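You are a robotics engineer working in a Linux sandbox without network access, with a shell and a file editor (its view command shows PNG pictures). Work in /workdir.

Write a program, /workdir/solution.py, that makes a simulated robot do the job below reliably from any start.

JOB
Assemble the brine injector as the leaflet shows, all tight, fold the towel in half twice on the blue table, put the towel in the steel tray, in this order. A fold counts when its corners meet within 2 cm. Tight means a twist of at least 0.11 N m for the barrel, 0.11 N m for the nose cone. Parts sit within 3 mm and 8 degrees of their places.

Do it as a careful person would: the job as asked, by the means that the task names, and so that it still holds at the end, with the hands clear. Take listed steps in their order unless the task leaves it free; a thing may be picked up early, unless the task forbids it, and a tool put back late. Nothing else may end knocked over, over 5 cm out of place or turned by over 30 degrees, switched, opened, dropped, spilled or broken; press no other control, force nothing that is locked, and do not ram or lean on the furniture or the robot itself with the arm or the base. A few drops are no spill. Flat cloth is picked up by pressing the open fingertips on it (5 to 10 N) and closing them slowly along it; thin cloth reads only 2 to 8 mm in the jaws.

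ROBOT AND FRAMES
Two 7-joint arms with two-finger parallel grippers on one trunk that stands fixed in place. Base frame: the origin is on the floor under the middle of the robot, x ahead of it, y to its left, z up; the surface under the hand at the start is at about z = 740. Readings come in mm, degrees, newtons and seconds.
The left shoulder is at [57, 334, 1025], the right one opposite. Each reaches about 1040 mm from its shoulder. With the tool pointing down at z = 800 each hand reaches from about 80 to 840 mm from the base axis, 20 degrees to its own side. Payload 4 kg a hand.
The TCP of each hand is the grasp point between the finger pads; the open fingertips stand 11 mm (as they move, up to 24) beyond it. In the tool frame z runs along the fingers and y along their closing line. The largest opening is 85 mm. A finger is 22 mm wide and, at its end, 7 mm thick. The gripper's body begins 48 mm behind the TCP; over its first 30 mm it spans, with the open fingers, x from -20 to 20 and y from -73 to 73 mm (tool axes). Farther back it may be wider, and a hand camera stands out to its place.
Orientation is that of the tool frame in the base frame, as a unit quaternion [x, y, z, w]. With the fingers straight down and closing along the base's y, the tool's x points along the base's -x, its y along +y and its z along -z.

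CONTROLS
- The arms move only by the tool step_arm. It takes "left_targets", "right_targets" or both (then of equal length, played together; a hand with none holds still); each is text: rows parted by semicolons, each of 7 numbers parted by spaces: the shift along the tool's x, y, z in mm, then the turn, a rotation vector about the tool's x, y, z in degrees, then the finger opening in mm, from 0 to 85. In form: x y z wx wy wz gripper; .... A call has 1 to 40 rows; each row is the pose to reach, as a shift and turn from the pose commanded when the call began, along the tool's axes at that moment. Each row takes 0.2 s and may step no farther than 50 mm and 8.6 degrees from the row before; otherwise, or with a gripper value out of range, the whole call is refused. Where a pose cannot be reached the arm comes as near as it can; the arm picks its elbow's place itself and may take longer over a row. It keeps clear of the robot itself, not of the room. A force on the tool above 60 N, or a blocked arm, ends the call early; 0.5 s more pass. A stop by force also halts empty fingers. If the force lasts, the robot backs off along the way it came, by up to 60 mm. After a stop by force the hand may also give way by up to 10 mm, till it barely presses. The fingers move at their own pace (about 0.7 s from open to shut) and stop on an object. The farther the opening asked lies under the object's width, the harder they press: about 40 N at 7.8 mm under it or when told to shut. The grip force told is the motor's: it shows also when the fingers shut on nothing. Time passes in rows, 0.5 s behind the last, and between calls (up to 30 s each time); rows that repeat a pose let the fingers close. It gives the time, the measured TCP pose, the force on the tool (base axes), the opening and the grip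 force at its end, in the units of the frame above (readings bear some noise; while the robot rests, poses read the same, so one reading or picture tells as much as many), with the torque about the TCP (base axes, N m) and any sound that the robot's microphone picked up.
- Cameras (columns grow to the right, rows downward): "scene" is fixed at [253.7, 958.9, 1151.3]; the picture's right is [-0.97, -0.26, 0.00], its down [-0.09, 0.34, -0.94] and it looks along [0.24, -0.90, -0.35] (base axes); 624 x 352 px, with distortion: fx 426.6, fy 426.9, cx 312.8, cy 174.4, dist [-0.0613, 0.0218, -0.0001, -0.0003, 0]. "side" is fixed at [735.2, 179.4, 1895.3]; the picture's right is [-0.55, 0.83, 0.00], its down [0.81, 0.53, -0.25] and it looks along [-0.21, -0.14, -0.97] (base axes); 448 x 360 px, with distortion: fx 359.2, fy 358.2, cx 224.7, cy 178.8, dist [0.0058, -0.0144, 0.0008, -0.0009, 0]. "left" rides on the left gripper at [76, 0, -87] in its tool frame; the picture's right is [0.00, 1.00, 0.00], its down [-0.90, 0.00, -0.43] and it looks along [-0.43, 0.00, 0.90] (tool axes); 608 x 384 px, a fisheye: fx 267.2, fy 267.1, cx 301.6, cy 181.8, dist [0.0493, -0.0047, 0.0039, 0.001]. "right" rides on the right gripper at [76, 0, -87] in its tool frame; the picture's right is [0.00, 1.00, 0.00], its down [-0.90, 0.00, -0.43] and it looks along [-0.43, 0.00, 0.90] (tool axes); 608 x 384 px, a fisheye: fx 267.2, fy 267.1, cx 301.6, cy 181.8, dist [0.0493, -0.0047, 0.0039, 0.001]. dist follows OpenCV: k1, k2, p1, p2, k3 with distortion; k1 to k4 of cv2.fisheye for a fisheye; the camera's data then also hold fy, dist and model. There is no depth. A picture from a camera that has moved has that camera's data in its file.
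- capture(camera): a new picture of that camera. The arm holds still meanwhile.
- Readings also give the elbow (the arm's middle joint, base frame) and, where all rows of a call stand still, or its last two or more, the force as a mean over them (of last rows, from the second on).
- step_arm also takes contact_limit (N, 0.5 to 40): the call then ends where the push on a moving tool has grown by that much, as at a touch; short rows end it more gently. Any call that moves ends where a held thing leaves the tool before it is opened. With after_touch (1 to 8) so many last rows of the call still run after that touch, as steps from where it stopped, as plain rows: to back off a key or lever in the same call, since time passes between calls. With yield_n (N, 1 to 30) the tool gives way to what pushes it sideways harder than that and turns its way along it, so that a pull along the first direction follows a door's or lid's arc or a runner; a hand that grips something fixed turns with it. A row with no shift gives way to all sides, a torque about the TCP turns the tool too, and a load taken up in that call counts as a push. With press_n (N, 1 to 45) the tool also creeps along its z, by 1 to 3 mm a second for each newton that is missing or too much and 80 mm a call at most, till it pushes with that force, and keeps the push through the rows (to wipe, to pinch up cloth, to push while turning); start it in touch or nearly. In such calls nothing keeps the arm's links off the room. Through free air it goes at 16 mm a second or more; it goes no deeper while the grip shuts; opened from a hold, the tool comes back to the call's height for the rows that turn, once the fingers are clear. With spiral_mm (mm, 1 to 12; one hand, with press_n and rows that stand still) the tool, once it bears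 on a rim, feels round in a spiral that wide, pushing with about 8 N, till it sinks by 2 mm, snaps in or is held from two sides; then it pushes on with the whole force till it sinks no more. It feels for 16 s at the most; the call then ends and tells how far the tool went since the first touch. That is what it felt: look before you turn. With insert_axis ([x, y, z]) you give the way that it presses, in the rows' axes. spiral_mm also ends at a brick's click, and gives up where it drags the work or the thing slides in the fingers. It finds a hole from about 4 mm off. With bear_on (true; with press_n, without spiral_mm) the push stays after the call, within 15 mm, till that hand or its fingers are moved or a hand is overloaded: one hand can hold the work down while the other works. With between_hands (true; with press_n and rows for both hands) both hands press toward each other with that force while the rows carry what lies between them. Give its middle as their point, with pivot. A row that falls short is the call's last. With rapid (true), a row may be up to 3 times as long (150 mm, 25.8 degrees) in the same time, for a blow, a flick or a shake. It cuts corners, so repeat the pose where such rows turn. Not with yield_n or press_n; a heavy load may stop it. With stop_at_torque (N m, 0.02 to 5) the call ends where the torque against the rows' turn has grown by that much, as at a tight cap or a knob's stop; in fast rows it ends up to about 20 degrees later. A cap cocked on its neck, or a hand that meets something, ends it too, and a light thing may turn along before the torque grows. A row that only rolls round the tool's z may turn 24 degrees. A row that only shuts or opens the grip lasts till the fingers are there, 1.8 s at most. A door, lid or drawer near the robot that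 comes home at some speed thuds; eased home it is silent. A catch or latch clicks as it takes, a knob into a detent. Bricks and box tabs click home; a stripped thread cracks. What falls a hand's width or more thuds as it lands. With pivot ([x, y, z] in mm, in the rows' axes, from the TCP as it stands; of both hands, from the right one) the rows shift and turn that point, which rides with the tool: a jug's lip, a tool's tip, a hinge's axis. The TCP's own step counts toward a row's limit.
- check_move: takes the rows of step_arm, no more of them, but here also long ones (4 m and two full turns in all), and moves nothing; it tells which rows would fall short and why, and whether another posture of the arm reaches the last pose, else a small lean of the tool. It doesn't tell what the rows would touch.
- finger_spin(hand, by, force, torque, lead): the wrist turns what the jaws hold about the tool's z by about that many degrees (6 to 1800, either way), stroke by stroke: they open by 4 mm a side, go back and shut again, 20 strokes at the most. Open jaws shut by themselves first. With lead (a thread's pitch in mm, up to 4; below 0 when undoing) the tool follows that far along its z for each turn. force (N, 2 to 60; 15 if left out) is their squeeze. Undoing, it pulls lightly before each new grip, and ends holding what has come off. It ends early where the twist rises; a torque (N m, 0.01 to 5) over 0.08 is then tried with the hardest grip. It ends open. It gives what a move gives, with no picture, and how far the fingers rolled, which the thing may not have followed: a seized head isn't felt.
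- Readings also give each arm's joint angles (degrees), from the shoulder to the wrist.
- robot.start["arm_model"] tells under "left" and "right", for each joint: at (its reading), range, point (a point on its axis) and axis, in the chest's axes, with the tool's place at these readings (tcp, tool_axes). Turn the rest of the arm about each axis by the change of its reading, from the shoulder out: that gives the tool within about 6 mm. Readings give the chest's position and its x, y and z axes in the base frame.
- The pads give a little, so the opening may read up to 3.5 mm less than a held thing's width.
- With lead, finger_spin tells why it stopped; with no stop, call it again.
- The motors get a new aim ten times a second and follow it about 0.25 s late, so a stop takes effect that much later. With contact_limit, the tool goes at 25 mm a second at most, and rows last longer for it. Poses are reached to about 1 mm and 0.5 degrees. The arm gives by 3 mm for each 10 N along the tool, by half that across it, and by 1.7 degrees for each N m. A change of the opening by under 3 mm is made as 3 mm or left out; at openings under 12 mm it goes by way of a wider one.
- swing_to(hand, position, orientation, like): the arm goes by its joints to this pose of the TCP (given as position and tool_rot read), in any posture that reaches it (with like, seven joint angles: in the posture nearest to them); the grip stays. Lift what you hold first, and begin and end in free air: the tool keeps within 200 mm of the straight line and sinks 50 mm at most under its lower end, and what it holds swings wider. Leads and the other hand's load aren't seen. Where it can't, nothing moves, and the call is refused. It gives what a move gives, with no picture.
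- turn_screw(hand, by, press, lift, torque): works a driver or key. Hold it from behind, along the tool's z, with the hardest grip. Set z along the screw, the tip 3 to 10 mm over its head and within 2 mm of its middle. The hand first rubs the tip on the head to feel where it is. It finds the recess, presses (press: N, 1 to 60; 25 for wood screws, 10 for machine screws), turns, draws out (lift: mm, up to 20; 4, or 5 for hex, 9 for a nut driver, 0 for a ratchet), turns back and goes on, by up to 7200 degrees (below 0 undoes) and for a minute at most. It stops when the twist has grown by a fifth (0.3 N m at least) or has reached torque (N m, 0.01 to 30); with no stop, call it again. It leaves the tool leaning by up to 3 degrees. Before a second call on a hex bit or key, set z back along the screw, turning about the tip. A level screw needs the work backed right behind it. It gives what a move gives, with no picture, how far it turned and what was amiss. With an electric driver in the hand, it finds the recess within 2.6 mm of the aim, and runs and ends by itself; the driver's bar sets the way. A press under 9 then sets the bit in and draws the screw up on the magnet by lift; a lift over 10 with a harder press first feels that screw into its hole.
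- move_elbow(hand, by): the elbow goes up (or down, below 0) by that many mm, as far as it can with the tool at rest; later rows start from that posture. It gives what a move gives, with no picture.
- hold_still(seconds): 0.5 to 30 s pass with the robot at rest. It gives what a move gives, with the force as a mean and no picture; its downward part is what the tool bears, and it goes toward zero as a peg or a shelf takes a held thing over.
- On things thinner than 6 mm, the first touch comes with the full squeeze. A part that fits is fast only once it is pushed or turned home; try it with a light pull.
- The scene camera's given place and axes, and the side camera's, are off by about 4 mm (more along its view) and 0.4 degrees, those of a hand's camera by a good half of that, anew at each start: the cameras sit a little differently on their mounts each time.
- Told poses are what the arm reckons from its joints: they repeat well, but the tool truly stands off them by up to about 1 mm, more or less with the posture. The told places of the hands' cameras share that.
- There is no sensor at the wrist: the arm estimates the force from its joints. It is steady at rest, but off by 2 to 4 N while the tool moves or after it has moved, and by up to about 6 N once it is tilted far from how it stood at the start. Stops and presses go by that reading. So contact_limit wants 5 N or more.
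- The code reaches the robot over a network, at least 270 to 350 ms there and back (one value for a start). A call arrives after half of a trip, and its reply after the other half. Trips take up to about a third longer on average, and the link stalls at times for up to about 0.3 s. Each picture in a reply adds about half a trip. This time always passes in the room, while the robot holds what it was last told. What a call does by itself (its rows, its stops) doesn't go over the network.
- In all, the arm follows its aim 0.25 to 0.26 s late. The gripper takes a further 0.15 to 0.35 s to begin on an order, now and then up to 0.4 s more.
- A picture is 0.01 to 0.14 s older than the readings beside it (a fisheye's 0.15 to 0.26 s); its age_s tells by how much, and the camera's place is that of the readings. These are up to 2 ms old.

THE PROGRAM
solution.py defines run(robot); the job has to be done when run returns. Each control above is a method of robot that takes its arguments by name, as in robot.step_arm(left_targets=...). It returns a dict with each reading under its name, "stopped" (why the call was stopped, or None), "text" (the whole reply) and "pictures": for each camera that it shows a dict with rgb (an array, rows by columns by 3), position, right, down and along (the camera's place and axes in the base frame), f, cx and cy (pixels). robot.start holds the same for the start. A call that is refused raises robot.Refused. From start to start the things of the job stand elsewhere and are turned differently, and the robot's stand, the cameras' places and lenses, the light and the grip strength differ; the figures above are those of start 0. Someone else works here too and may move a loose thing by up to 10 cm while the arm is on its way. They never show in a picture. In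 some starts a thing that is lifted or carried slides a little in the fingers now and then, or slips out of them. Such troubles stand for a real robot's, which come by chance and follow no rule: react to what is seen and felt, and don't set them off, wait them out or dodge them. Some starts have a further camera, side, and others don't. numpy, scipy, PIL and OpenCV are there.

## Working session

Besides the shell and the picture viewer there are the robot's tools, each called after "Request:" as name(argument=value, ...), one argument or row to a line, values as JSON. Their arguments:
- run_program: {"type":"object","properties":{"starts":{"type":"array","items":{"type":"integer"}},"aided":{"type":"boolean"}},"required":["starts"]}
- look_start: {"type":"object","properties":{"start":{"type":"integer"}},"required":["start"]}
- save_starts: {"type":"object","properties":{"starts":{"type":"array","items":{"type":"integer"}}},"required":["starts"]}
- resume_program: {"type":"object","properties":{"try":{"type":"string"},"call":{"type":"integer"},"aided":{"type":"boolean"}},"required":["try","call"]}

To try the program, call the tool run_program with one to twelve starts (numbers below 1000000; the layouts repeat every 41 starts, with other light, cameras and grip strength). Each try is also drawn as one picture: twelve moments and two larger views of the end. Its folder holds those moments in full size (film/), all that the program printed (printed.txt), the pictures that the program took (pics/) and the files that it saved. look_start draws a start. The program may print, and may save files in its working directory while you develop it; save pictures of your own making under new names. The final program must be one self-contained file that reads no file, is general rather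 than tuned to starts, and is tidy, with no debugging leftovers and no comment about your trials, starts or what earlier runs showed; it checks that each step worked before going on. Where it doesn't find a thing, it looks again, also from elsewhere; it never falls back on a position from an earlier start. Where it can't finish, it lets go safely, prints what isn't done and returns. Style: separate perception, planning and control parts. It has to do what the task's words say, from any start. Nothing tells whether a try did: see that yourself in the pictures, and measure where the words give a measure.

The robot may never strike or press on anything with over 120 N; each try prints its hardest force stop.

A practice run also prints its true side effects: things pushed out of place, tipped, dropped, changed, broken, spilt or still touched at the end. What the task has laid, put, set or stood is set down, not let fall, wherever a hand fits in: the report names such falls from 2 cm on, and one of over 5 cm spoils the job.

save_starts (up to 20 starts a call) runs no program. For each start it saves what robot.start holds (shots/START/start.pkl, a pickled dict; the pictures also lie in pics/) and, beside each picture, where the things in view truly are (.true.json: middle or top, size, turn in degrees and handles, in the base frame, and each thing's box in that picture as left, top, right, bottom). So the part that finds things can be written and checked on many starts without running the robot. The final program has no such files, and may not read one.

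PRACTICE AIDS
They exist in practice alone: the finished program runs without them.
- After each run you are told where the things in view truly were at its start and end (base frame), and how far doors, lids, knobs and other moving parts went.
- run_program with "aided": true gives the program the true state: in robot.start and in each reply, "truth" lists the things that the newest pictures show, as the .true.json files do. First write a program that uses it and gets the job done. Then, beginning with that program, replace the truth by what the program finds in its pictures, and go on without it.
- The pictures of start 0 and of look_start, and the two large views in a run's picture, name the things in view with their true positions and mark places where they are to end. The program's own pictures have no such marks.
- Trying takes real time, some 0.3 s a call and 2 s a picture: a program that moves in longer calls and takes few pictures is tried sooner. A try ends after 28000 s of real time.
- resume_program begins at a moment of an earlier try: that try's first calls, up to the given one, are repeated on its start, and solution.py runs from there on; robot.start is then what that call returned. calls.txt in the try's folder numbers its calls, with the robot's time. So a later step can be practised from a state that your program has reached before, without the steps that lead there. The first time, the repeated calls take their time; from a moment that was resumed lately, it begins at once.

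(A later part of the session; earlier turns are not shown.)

View /workdir/tmp/a.png

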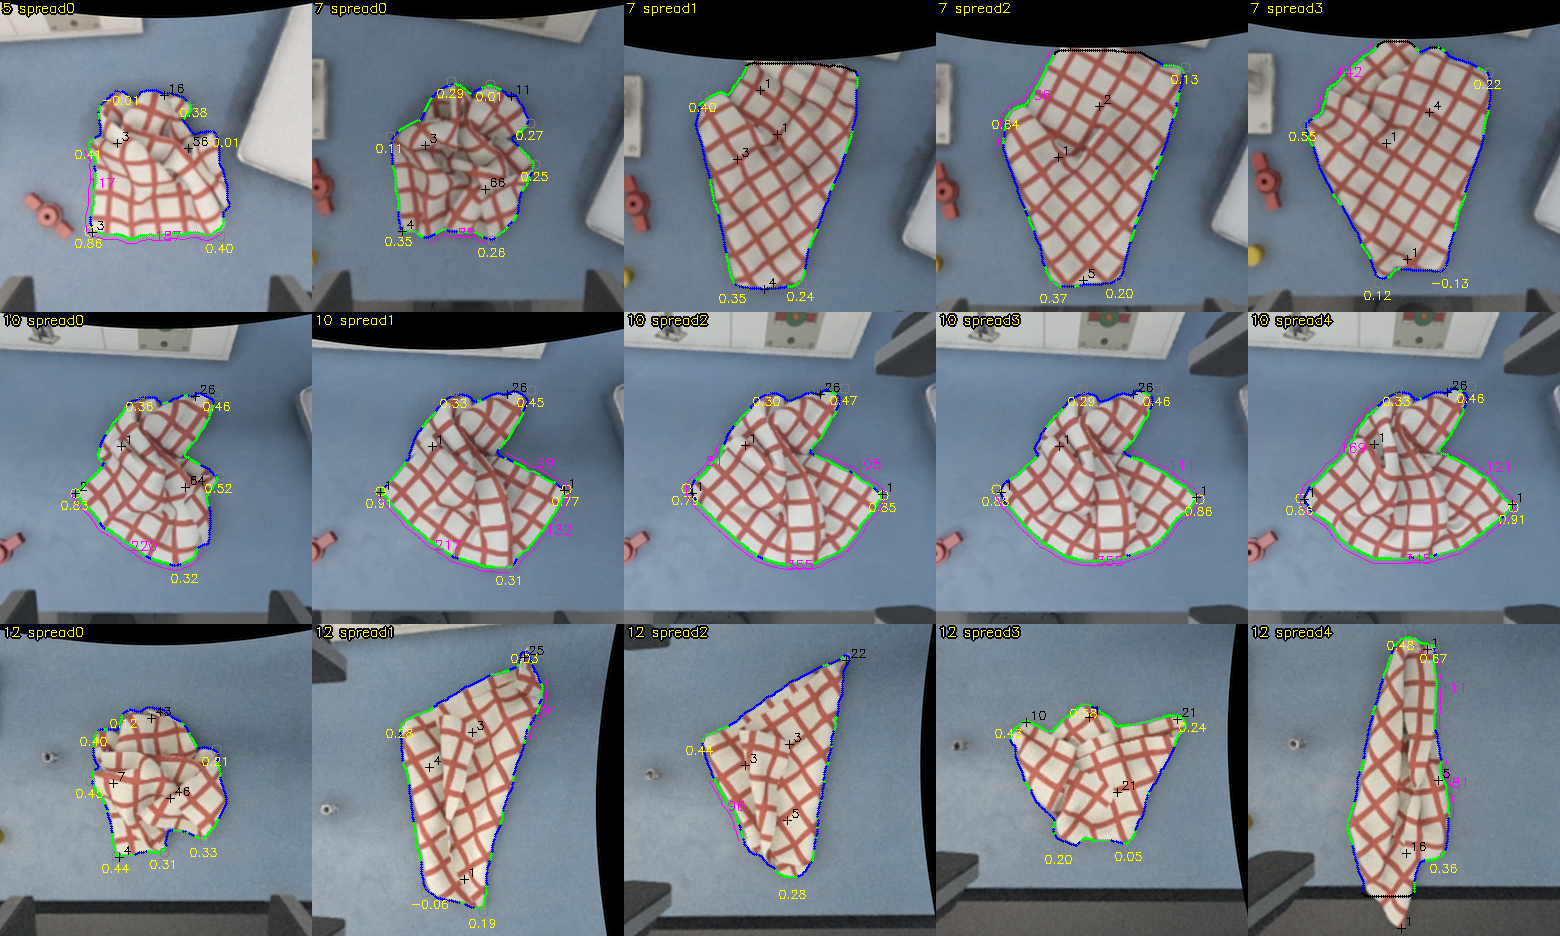

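```bash
cd /workdir && ls -la . src exp tools tmp | head -150 && wc -l src/*.py exp/*.py
```

```text
.:
total 152
drwxr-xr-x 11 agent agent  4096 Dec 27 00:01 .
drwxr-xr-x 22 root  root   4096 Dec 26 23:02 ..
drwxr-xr-x  2 agent agent  4096 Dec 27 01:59 __pycache__
drwxr-xr-x  2 agent agent  4096 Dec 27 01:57 exp
drwxr-xr-x  2 agent agent  4096 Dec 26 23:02 pics
drwxr-xr-x 29 agent agent  4096 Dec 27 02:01 runs
drwxr-xr-x 22 agent agent  4096 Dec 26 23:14 shots
-rw-r--r--  1 agent agent 99418 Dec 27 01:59 solution.py
drwxr-xr-x  2 agent agent  4096 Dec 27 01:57 src
drwxr-xr-x  3 agent agent  4096 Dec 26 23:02 start0
drwxr-xr-x  3 agent agent  4096 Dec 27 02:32 tmp
drwxr-xr-x  2 agent agent  4096 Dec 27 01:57 tools

exp:
total 52
drwxr-xr-x  2 agent agent  4096 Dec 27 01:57 .
drwxr-xr-x 11 agent agent  4096 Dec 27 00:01 ..
-rw-r--r--  1 agent agent  2073 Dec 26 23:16 base0.py
-rw-r--r--  1 agent agent  3622 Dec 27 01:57 dbg.py
-rw-r--r--  1 agent agent  1090 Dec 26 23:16 e1.py
-rw-r--r--  1 agent agent  2134 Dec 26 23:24 e2.py
-rw-r--r--  1 agent agent  2486 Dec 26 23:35 e3.py
-rw-r--r--  1 agent agent  3198 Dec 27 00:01 e4.py
-rw-r--r--  1 agent agent 10476 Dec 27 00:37 e5.py
-rw-r--r--  1 agent agent  7767 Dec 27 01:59 e6.py

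src:
total 124
drwxr-xr-x  2 agent agent  4096 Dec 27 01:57 .
drwxr-xr-x 11 agent agent  4096 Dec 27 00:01 ..
-rw-r--r--  1 agent agent  2707 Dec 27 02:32 a_geom.py
-rw-r--r--  1 agent agent  4617 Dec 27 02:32 b_kin.py
-rw-r--r--  1 agent agent  3311 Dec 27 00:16 c_shapes.py
-rw-r--r--  1 agent agent  4668 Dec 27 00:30 c_things.py
-rw-r--r--  1 agent agent  7906 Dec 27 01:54 d_view.py
-rw-r--r--  1 agent agent  9582 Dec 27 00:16 e_fit.py
-rw-r--r--  1 agent agent  5433 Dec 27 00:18 f_furniture.py
-rw-r--r--  1 agent agent  9784 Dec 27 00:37 g_parts.py
-rw-r--r--  1 agent agent  7429 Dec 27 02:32 g_towel.py
-rw-r--r--  1 agent agent 14037 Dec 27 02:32 h_plan.py
-rw-r--r--  1 agent agent  8825 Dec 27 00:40 h_plan2.py
-rw-r--r--  1 agent agent  7481 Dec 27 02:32 h_plan3.py
-rw-r--r--  1 agent agent  6963 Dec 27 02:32 i_control.py

tmp:
total 15632
drwxr-xr-x  3 agent agent    4096 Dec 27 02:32 .
drwxr-xr-x 11 agent agent    4096 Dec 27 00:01 ..
-rw-r--r--  1 agent agent 2046458 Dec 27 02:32 a.png
-rw-r--r--  1 agent agent  819701 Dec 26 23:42 b.png
-rw-r--r--  1 agent agent    2259 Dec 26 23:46 ba.py
-rw-r--r--  1 agent agent    1295 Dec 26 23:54 ba2.py
-rw-r--r--  1 agent agent    3974 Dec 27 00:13 cal.pkl
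-rw-r--r--  1 agent agent     738 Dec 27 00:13 cal.py
-rw-r--r--  1 agent agent     519 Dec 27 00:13 cal2.py
-rw-r--r--  1 agent agent     908 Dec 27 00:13 cal3.py
-rw-r--r--  1 agent agent    1613 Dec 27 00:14 col.py
drwxr-xr-x  2 agent agent    4096 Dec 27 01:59 fake
-rw-r--r--  1 agent agent    1044 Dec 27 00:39 fk.py
-rw-r--r--  1 agent agent    1418 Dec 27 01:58 fk2.py
-rw-r--r--  1 agent agent    9949 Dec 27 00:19 furn5.pkl
-rw-r--r--  1 agent agent 1814779 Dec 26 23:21 leaf0.png
-rw-r--r--  1 agent agent 1640652 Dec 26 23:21 leaf1.png
-rw-r--r--  1 agent agent 1540356 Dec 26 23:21 leaf2.png
-rw-r--r--  1 agent agent 3958649 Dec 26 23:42 m.png
-rw-r--r--  1 agent agent 4003171 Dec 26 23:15 m2.png
-rw-r--r--  1 agent agent    1549 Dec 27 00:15 mounts5.pkl
-rw-r--r--  1 agent agent    1014 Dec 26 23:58 t1.py
-rw-r--r--  1 agent agent     377 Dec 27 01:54 t10.py
-rw-r--r--  1 agent agent     635 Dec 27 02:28 t11.py
-rw-r--r--  1 agent agent     237 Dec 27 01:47 t12.py
-rw-r--r--  1 agent agent     986 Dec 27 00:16 t2.py
-rw-r--r--  1 agent agent    1472 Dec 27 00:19 t3.py
-rw-r--r--  1 agent agent     541 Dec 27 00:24 t4.py
-rw-r--r--  1 agent agent    2487 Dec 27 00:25 t5.py
-rw-r--r--  1 agent agent     441 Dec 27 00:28 t6.py
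-rw-r--r--  1 agent agent     621 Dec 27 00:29 t7.py
-rw-r--r--  1 agent agent     770 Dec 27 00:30 t8.py
-rw-r--r--  1 agent agent    1010 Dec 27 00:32 t9.py
-rw-r--r--  1 agent agent    2890 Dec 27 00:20 things5_0.pkl
-rw-r--r--  1 agent agent    2890 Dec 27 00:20 things5_10.pkl
-rw-r--r--  1 agent agent    2890 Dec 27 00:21 things5_12.pkl
-rw-r--r--  1 agent agent    2890 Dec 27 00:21 things5_14.pkl
-rw-r--r--  1 agent agent    2890 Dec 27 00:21 things5_16.pkl
-rw-r--r--  1 agent agent    2890 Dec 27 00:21 things5_19.pkl
-rw-r--r--  1 agent agent    2890 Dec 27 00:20 things5_2.pkl
-rw-r--r--  1 agent agent    2890 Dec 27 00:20 things5_3.pkl
-rw-r--r--  1 agent agent    2890 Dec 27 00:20 things5_4.pkl
-rw-r--r--  1 agent agent    2890 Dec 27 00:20 things5_5.pkl
-rw-r--r--  1 agent agent    2890 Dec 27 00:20 things5_7.pkl
-rw-r--r--  1 agent agent    2890 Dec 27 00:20 things5_9.pkl

tools:
total 48
drwxr-xr-x  2 agent agent 4096 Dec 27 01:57 .
drwxr-xr-x 11 agent agent 4096 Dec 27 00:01 ..
-rwxr-xr-x  1 agent agent  177 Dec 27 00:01 build.sh
-rw-r--r--  1 agent agent 6858 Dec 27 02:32 common.py
-rw-r--r--  1 agent agent 2614 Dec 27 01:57 fake.py
-rwxr-xr-x  1 agent agent  449 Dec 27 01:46 lv.sh
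-rw-r--r--  1 agent agent  879 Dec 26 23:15 mont.py
-rw-r--r--  1 agent agent  665 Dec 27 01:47 moves.py
-rwxr-xr-x  1 agent agent  163 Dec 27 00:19 par.sh
-rw-r--r--  1 agent agent  525 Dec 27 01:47 times.py
-rw-r--r--  1 agent agent  602 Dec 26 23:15 truth.py
   100 src/a_geom.py
    83 src/b_kin.py
    87 src/c_shapes.py
    95 src/c_things.py
   156 src/d_view.py
   183 src/e_fit.py
    99 src/f_furniture.py
   174 src/g_parts.py
   136 src/g_towel.py
   262 src/h_plan.py
   177 src/h_plan2.py
   143 src/h_plan3.py
   142 src/i_control.py
    49 exp/base0.py
    60 exp/dbg.py
    24 exp/e1.py
    45 exp/e2.py
    45 exp/e3.py
    49 exp/e4.py
   164 exp/e5.py
   106 exp/e6.py
  2379 total
```

```bash
cd /workdir && cat src/a_geom.py src/b_kin.py src/c_shapes.py src/c_things.py
```

```text
import contextlib
import copy
import dataclasses
import functools
import itertools
import math

import cv2
import numpy as np
from scipy import ndimage, optimize
from scipy.spatial.transform import Rotation

# ---------------------------------------------------------------------------
# Geometry (millimetres and degrees throughout)
# ---------------------------------------------------------------------------

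X, Y, Z = np.eye(3)


def vec(*values):
    return np.array(values, float)


def unit(v):
    v = np.asarray(v, float)
    return v / max(np.linalg.norm(v), 1e-12)


def norm(v):
    return float(np.linalg.norm(v))


def wrap(angle, period=360.0):
    return (angle + period / 2) % period - period / 2


def heading(angle):
    """The level unit vector at this angle from the base's x."""
    return vec(math.cos(math.radians(angle)), math.sin(math.radians(angle)), 0)


def bearing(v):
    return math.degrees(math.atan2(v[1], v[0]))


def turn(axis, angle):
    return Rotation.from_rotvec(unit(axis) * math.radians(angle)).as_matrix()


def rotvec(R):
    return Rotation.from_matrix(R).as_rotvec(degrees=True)


def from_rotvec(w):
    return Rotation.from_rotvec(np.asarray(w, float), degrees=True).as_matrix()


def angle_between(a, b):
    return math.degrees(math.acos(np.clip(unit(a) @ unit(b), -1, 1)))


def align(a, b):
    """The least rotation that takes direction a to direction b."""
    axis = np.cross(unit(a), unit(b))
    return np.eye(3) if norm(axis) < 1e-9 else turn(axis, angle_between(a, b))


def down(yaw=0.0, pitch=0.0):
    """Tool orientation: fingers down, the camera looking towards yaw; pitch swings the fingers that way."""
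    return turn(Z, yaw) @ turn(Y, -pitch) @ np.diag([-1.0, 1.0, -1.0])


class Pose:
    def __init__(self, p, R=None):
        self.p = np.array(p, float)
        self.R = np.eye(3) if R is None else np.array(R, float)

    def __matmul__(self, other):
        if isinstance(other, Pose):
            return Pose(self.p + self.R @ other.p, self.R @ other.R)
        return np.asarray(other, float) @ self.R.T + self.p

    def inverse(self):
        return Pose(-self.R.T @ self.p, self.R.T)

    def shifted(self, shift):
        return Pose(self.p + shift, self.R)

    def turned(self, R, about=None):
        about = self.p if about is None else about
        return Pose(about + R @ (self.p - about), R @ self.R)

    def towards(self, other, share):
        w = rotvec(self.R.T @ other.R)
        return Pose(self.p + share * (other.p - self.p), self.R @ from_rotvec(share * w))

    def gap(self, other):
        """Distance and angle to another pose."""
        return norm(other.p - self.p), norm(rotvec(self.R.T @ other.R))


def turns(axes, angles):
    """Rotation matrices for arrays of unit axes and angles."""
    return Rotation.from_rotvec(axes * np.asarray(angles, float)[..., None], degrees=True).as_matrix()


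def signed_angles(a, b, axis):
    return np.degrees(np.arctan2((np.cross(a, b) * axis).sum(-1), (a * b).sum(-1)))


def units(v):
    return v / np.maximum(np.linalg.norm(v, axis=-1, keepdims=True), 1e-9)


class Kinematics:
    """One arm: shoulder, elbow and wrist, with the elbow free to swivel."""

    SWIVELS = np.arange(-100.0, 101.0, 5.0)

    def __init__(self, start, name):
        model = start["arm_model"][name]
        chest = Pose(start["chest position"], Rotation.from_matrix(np.array(start["chest axes"]).T).as_matrix())
        self.at = np.array(model["at"], float)
        self.limits = np.array(model["range"], float)
        self.points = chest @ model["point"]
        self.axes = units(np.array(model["axis"], float) @ chest.R.T)
        self.tool = chest @ Pose(model["tcp"], Rotation.from_matrix(np.array(model["tool_axes"]).T).as_matrix())
        shoulder, elbow, wrist = self.points[[1, 3, 5]]
        self.shoulder = vec(*self.points[0, :2], shoulder[2])
        self.outward = np.sign(shoulder[1])
        self.upper, self.fore, self.hand = norm(elbow - shoulder), norm(wrist - elbow), norm(self.tool.p - wrist)
        links = [Z, unit(elbow - shoulder), unit(wrist - elbow), self.tool.R[:, 2]]
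        self.senses = np.ones(7)
        self.senses[::2] = [np.sign(self.axes[2 * i] @ links[i]) for i in range(4)]
        self.senses[1::2] = [np.sign(self.axes[2 * i + 1] @ np.cross(links[i], links[i + 1])) for i in range(3)]
        self.zero = np.zeros(7)
        self.zero = self.at - self._angles(*(v[None] for v in links[1:3]), self.tool.R[None], 1.0)[0]

    def _angles(self, upper, fore, R, flip):
        """Joint angles from the directions of the links."""
        hand = R[..., 2] + 0 * fore
        hinges = [units(np.cross(Z, upper)), units(np.cross(upper, fore)), flip * units(np.cross(fore, hand))]
        angles = [signed_angles(Y, hinges[0], Z), signed_angles(Z, upper, hinges[0]),
                  signed_angles(hinges[0], hinges[1], upper), signed_angles(upper, fore, hinges[1]),
                  signed_angles(hinges[1], hinges[2], fore), signed_angles(fore, hand, hinges[2]),
                  signed_angles(hinges[2], R[..., 1], hand)]
        return wrap(np.stack(angles, -1) * self.senses + self.zero)

    def forward(self, joints):
        """Tool positions, tool orientations and the (shoulder, elbow, wrist) points for rows of joint angles."""
        joints = np.atleast_2d(joints)
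        R, p = np.tile(np.eye(3), (len(joints), 1, 1)), np.zeros((len(joints), 3))
        skeleton = []
        for i in range(7):
            if i % 2:
                skeleton.append(R @ self.points[i] + p)
            step = turns(self.axes[i], joints[:, i] - self.at[i])
            p = p + np.einsum("nij,nj->ni", R, self.points[i] - step @ self.points[i])
            R = R @ step
        return R @ self.tool.p + p, R @ self.tool.R, np.stack(skeleton, 1)

    def postures(self, poses):
        """For each pose, the joint angles of all swivels and both wrist flips, and what each costs (inf: no such)."""
        R = np.array([pose.R for pose in poses])[:, None]
        reach = np.array([pose.p for pose in poses]) - self.hand * R[:, 0, :, 2] - self.shoulder
        span = np.linalg.norm(reach, axis=-1, keepdims=True)
        along = reach / span
        aside = units(np.cross(Z, along))
        above = np.cross(along, aside)
        lead = (self.upper ** 2 - self.fore ** 2 + span ** 2) / (2 * span)
        radius = np.sqrt(np.maximum(self.upper ** 2 - lead ** 2, 1.0))
        swivel = np.radians(self.SWIVELS)[None, :, None]
        elbow = (lead * along)[:, None] + radius[:, None] * (
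            np.cos(swivel) * above[:, None] + np.sin(swivel) * self.outward * aside[:, None])
        upper, fore = units(elbow), units(reach[:, None] - elbow)
        joints = np.concatenate([self._angles(upper, fore, R, flip) for flip in (1.0, -1.0)], 1)
        room = np.minimum(joints - self.limits[:, 0], self.limits[:, 1] - joints)
        cost = (np.maximum(1 - (room - 3) / vec(25, 20, 25, 25, 35, 14, 25), 0) ** 2).sum(-1) * 3
        cost += ((np.tile(self.SWIVELS, 2) - 15) / 45) ** 2
        cost += 3 * np.maximum(1 - np.abs(joints[..., 5]) / 30, 0) ** 2 + 2.5 * (joints[..., 5] < 0)
        cost += 2 * np.maximum(1 - joints[..., 1] / 15, 0) ** 2
        cost[(room.min(-1) < 3) | (span > self.upper + self.fore - 4)] = np.inf
        return joints, cost


def spaced(low, high, step):
    """Evenly spaced values from low to high, at most a step apart."""
    return np.linspace(low, high, int(math.ceil(abs(high - low) / step)) + 1)


def lattice(*axes):
    return np.stack(np.meshgrid(*axes, indexing="ij"), -1).reshape(-1, len(axes)).astype(float)


class Box:
    colour = None

    def __init__(self, low, high):
        self.low, self.high = np.minimum(low, high).astype(float), np.maximum(low, high).astype(float)
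        self.vertices = lattice(*zip(self.low, self.high))
        self.skin = lattice(*np.linspace(self.low, self.high, 5).T)

    def distance(self, points):
        q = np.abs(points - (self.low + self.high) / 2) - (self.high - self.low) / 2
        return np.linalg.norm(np.maximum(q, 0), axis=-1) + np.minimum(q.max(-1), 0)

    def samples(self, step):
        return lattice(*(spaced(low, high, step) for low, high in zip(self.low, self.high)))


class Lathe:
    """A convex solid of revolution about z, given by (radius, height) rings."""

    CIRCLE = np.array([heading(a) for a in np.arange(0, 360, 7.5)])

    def __init__(self, *rings, at=(0.0, 0.0), colour=None):
        self.colour = colour
        self.radii, self.heights = np.array(rings, float).T
        self.at = vec(*at, 0)
        self.vertices = self.skin = np.concatenate([self.at + r * self.CIRCLE + z * Z for r, z in rings])

    def distance(self, points):
        q = points - self.at
        radial = np.hypot(q[..., 0], q[..., 1]) - np.interp(q[..., 2], self.heights, self.radii)
        axial = np.maximum(self.heights[0] - q[..., 2], q[..., 2] - self.heights[-1])
        return np.hypot(np.maximum(radial, 0), np.maximum(axial, 0)) + np.minimum(np.maximum(radial, axial), 0)

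    def samples(self, step):
        return np.concatenate([self.at + np.interp(z, self.heights, self.radii) * self.CIRCLE[::6] + z * Z
                               for z in spaced(self.heights[0], self.heights[-1], step)])


class Shape:
    """A union of convex pieces."""

    def __init__(self, *pieces):
        self.pieces = pieces
        self.vertices = np.concatenate([piece.vertices for piece in pieces])
        low, high = self.vertices.min(0), self.vertices.max(0)
        self.middle, self.height = (low + high) / 2, high[2]
        self.extent = np.linalg.norm(self.vertices - self.middle, axis=1).max()

    def distance(self, points):
        return np.min([piece.distance(points) for piece in self.pieces], axis=0)

    def samples(self, step=10.0):
        return np.concatenate([piece.samples(step) for piece in self.pieces])


class Body:
    """A shape at a pose. With play (three mm, three degrees, in the axes of frame) a fit may correct the pose."""

    def __init__(self, shape, pose, play=(0,) * 6, frame=None, colour=None):
        self.shape, self.pose, self.colour = shape, pose, colour
        self.play = np.array(play, float)
        self.frame = frame or Pose(pose @ shape.middle)

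    @property
    def middle(self):
        return self.pose @ self.shape.middle

    @property
    def axis(self):
        return self.pose.R[:, 2]

    def distance(self, points):
        return self.shape.distance(self.pose.inverse() @ points)

    def at(self, pose, play=(0,) * 6, frame=None):
        return Body(self.shape, pose, play, frame, self.colour)


# ---------------------------------------------------------------------------
# The hand and the things of the job. Parts are given upright, as assembled, with z = 0 at their lower end.
# ---------------------------------------------------------------------------

TABLE_Z = 740.0
CAMERA = Pose(vec(76, 0, -87), turn(Y, -25.73) @ turn(Z, 90))


def fingertip(opening):
    """How far the fingertips stand beyond the TCP."""
    return math.sqrt(57.15 ** 2 - (opening / 2 - 5.4) ** 2) - 32.5


def hand_shape(opening):
    """The parts of a hand that can hide things from a camera."""
    half, tip = opening / 2, fingertip(opening)
    sides = [box for s in (-1, 1) for box in (
        Box((-11.5, s * half, tip - 38), (11.5, s * (half + 7.5), tip + 0.5)),
        Box((-9.5, s * half, tip - 38), (9.5, s * (half + 13), tip - 6)),
        Box((-19, s * half, tip - 62), (19, s * (half + 34), tip - 35)))]
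    return Shape(*sides, Box((-20, -45, -100), (20, 45, -47)), Lathe((45, -310), (40, -100)),
                 Box((62, -20, -118), (100, 20, -92)))


def on_table(x, y, yaw=0.0):
    return Pose(vec(x, y, TABLE_Z), turn(Z, yaw))


TABLE = Body(Shape(Box((-1500, -1500, -200), (1500, 1500, 0))), on_table(0, 0))
TABLE_TOP = Shape(Box((-350, -625, -1), (350, 625, 0)))
STAND = Shape(Box((-70, -55, 0), (40, 55, 12)),
              *(Box((8.6 * i, 22 * j, 12), (16.1 * i, 42 * j, 82.5)) for i in (-1, 1) for j in (-1, 1)),
              *(Box((-8.6, 29 * j, 12), (8.6, 42 * j, 22)) for j in (-1, 1)), Lathe((3.2, 12), (3.2, 20), at=(-52, 0)))
BOARD = Shape(Box((-155, -60, 0), (155, 60, 10)))
TRAY = Shape(Box((-127, -107, 0), (127, 107, 25)))
LEAFLET_LEAN = turn(Y, -63)
LEAFLET = Shape(Box((0, -212, -4), (298, 212, 2)))


@dataclasses.dataclass(frozen=True)
class Grip:
    """A stretch along a part's z that the pads may hold."""

    low: float
    high: float
    width: float
    wing: float = 0.0  # how far out along the part's y it lies; there the pads close along x only


@dataclasses.dataclass(eq=False)
class Part:
    name: str
    colour: str
    pieces: tuple
    grips: tuple
    seat: float  # height of its lower end over the table, once assembled
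    entry: float  # the same, where it first meets what takes it
    joint: str = "loose"  # or "push", "screw"
    place: float = 0.0  # along the stand's x
    slide: float = 0.0  # the last of its way, where no hand fits in
    bore: float = 0.0  # radius of a blind hole in the lower end
    either_way_up: bool = False
    wings: bool = False  # it has a side, along its y, that has to line up with the forks

    def __post_init__(self):
        self.shape = Shape(*self.pieces)

    def at(self, pose, play=(0,) * 6, frame=None):
        return Body(self.shape, pose, play, frame, self.colour)


PLUNGER = Part("plunger", "black", (Box((-8, -28, 0), (8, 28, 16)), Lathe((4, 16), (4, 119), colour="steel")),
               (Grip(70, 119, 8),), seat=12, entry=83, wings=True)
COLLAR = Part("dose collar", "purple", (Lathe((10.5, 0), (10.5, 14)),),
              (Grip(0, 14, 21),), seat=28, entry=131, slide=26, either_way_up=True)
SPRING = Part("return spring", "steel", (Lathe((6.3, 0), (6.3, 28)),),
              (Grip(0, 28, 13.5),), seat=42, entry=131, slide=6, either_way_up=True)
CAP = Part("winged cap", "red", (Lathe((18, 0), (18, 7)), Lathe((13.3, 7), (13.3, 15)),
                                 Box((-7.5, 18, 0), (7.5, 40, 15)), Box((-7.5, -18, 0), (7.5, -40, 15))),
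           (Grip(0, 7, 36), Grip(0, 15, 15, 31), Grip(0, 15, 15, -31)), seat=70, entry=131, wings=True)
PISTON = Part("piston", "yellow", (Lathe((13, 0), (13, 16.5), (10, 19)),),
              (Grip(0, 16.5, 26),), seat=119, entry=131, joint="push", bore=4)
BARREL = Part("barrel", "steel", (Lathe((16.5, 0), (16.5, 80)),),
              (Grip(0, 80, 33),), seat=77, entry=138, joint="screw", either_way_up=True)
CONE = Part("nose cone", "green", (Lathe((20.5, 0), (20.5, 15.5), (4.5, 23)), Lathe((3.6, 23), (3.6, 32))),
            (Grip(0, 15.5, 41),), seat=145, entry=157, joint="screw")
NEEDLE = Part("needle", "brass", (Lathe((7, 0), (7, 17.5), (3, 20)), Lathe((1.9, 20), (1.9, 62), colour="steel")),
              (Grip(0, 17.5, 14),), seat=169, entry=177, joint="push")
GUARD = Part("needle guard", "orange", (Lathe((7, 0), (7, 51.5), (6, 53)),),
             (Grip(0, 51.5, 14),), seat=183, entry=231, joint="push", bore=4)
NOZZLE = Part("wide nozzle", "black", (Lathe((7.5, 0), (7.5, 20)), Lathe((3.5, 20), (3.5, 40))),
              (Grip(0, 20, 15), Grip(23, 40, 7)), seat=12, entry=20, joint="push", place=-52)
PARTS = (PLUNGER, COLLAR, SPRING, CAP, PISTON, BARREL, CONE, NEEDLE, GUARD, NOZZLE)
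```

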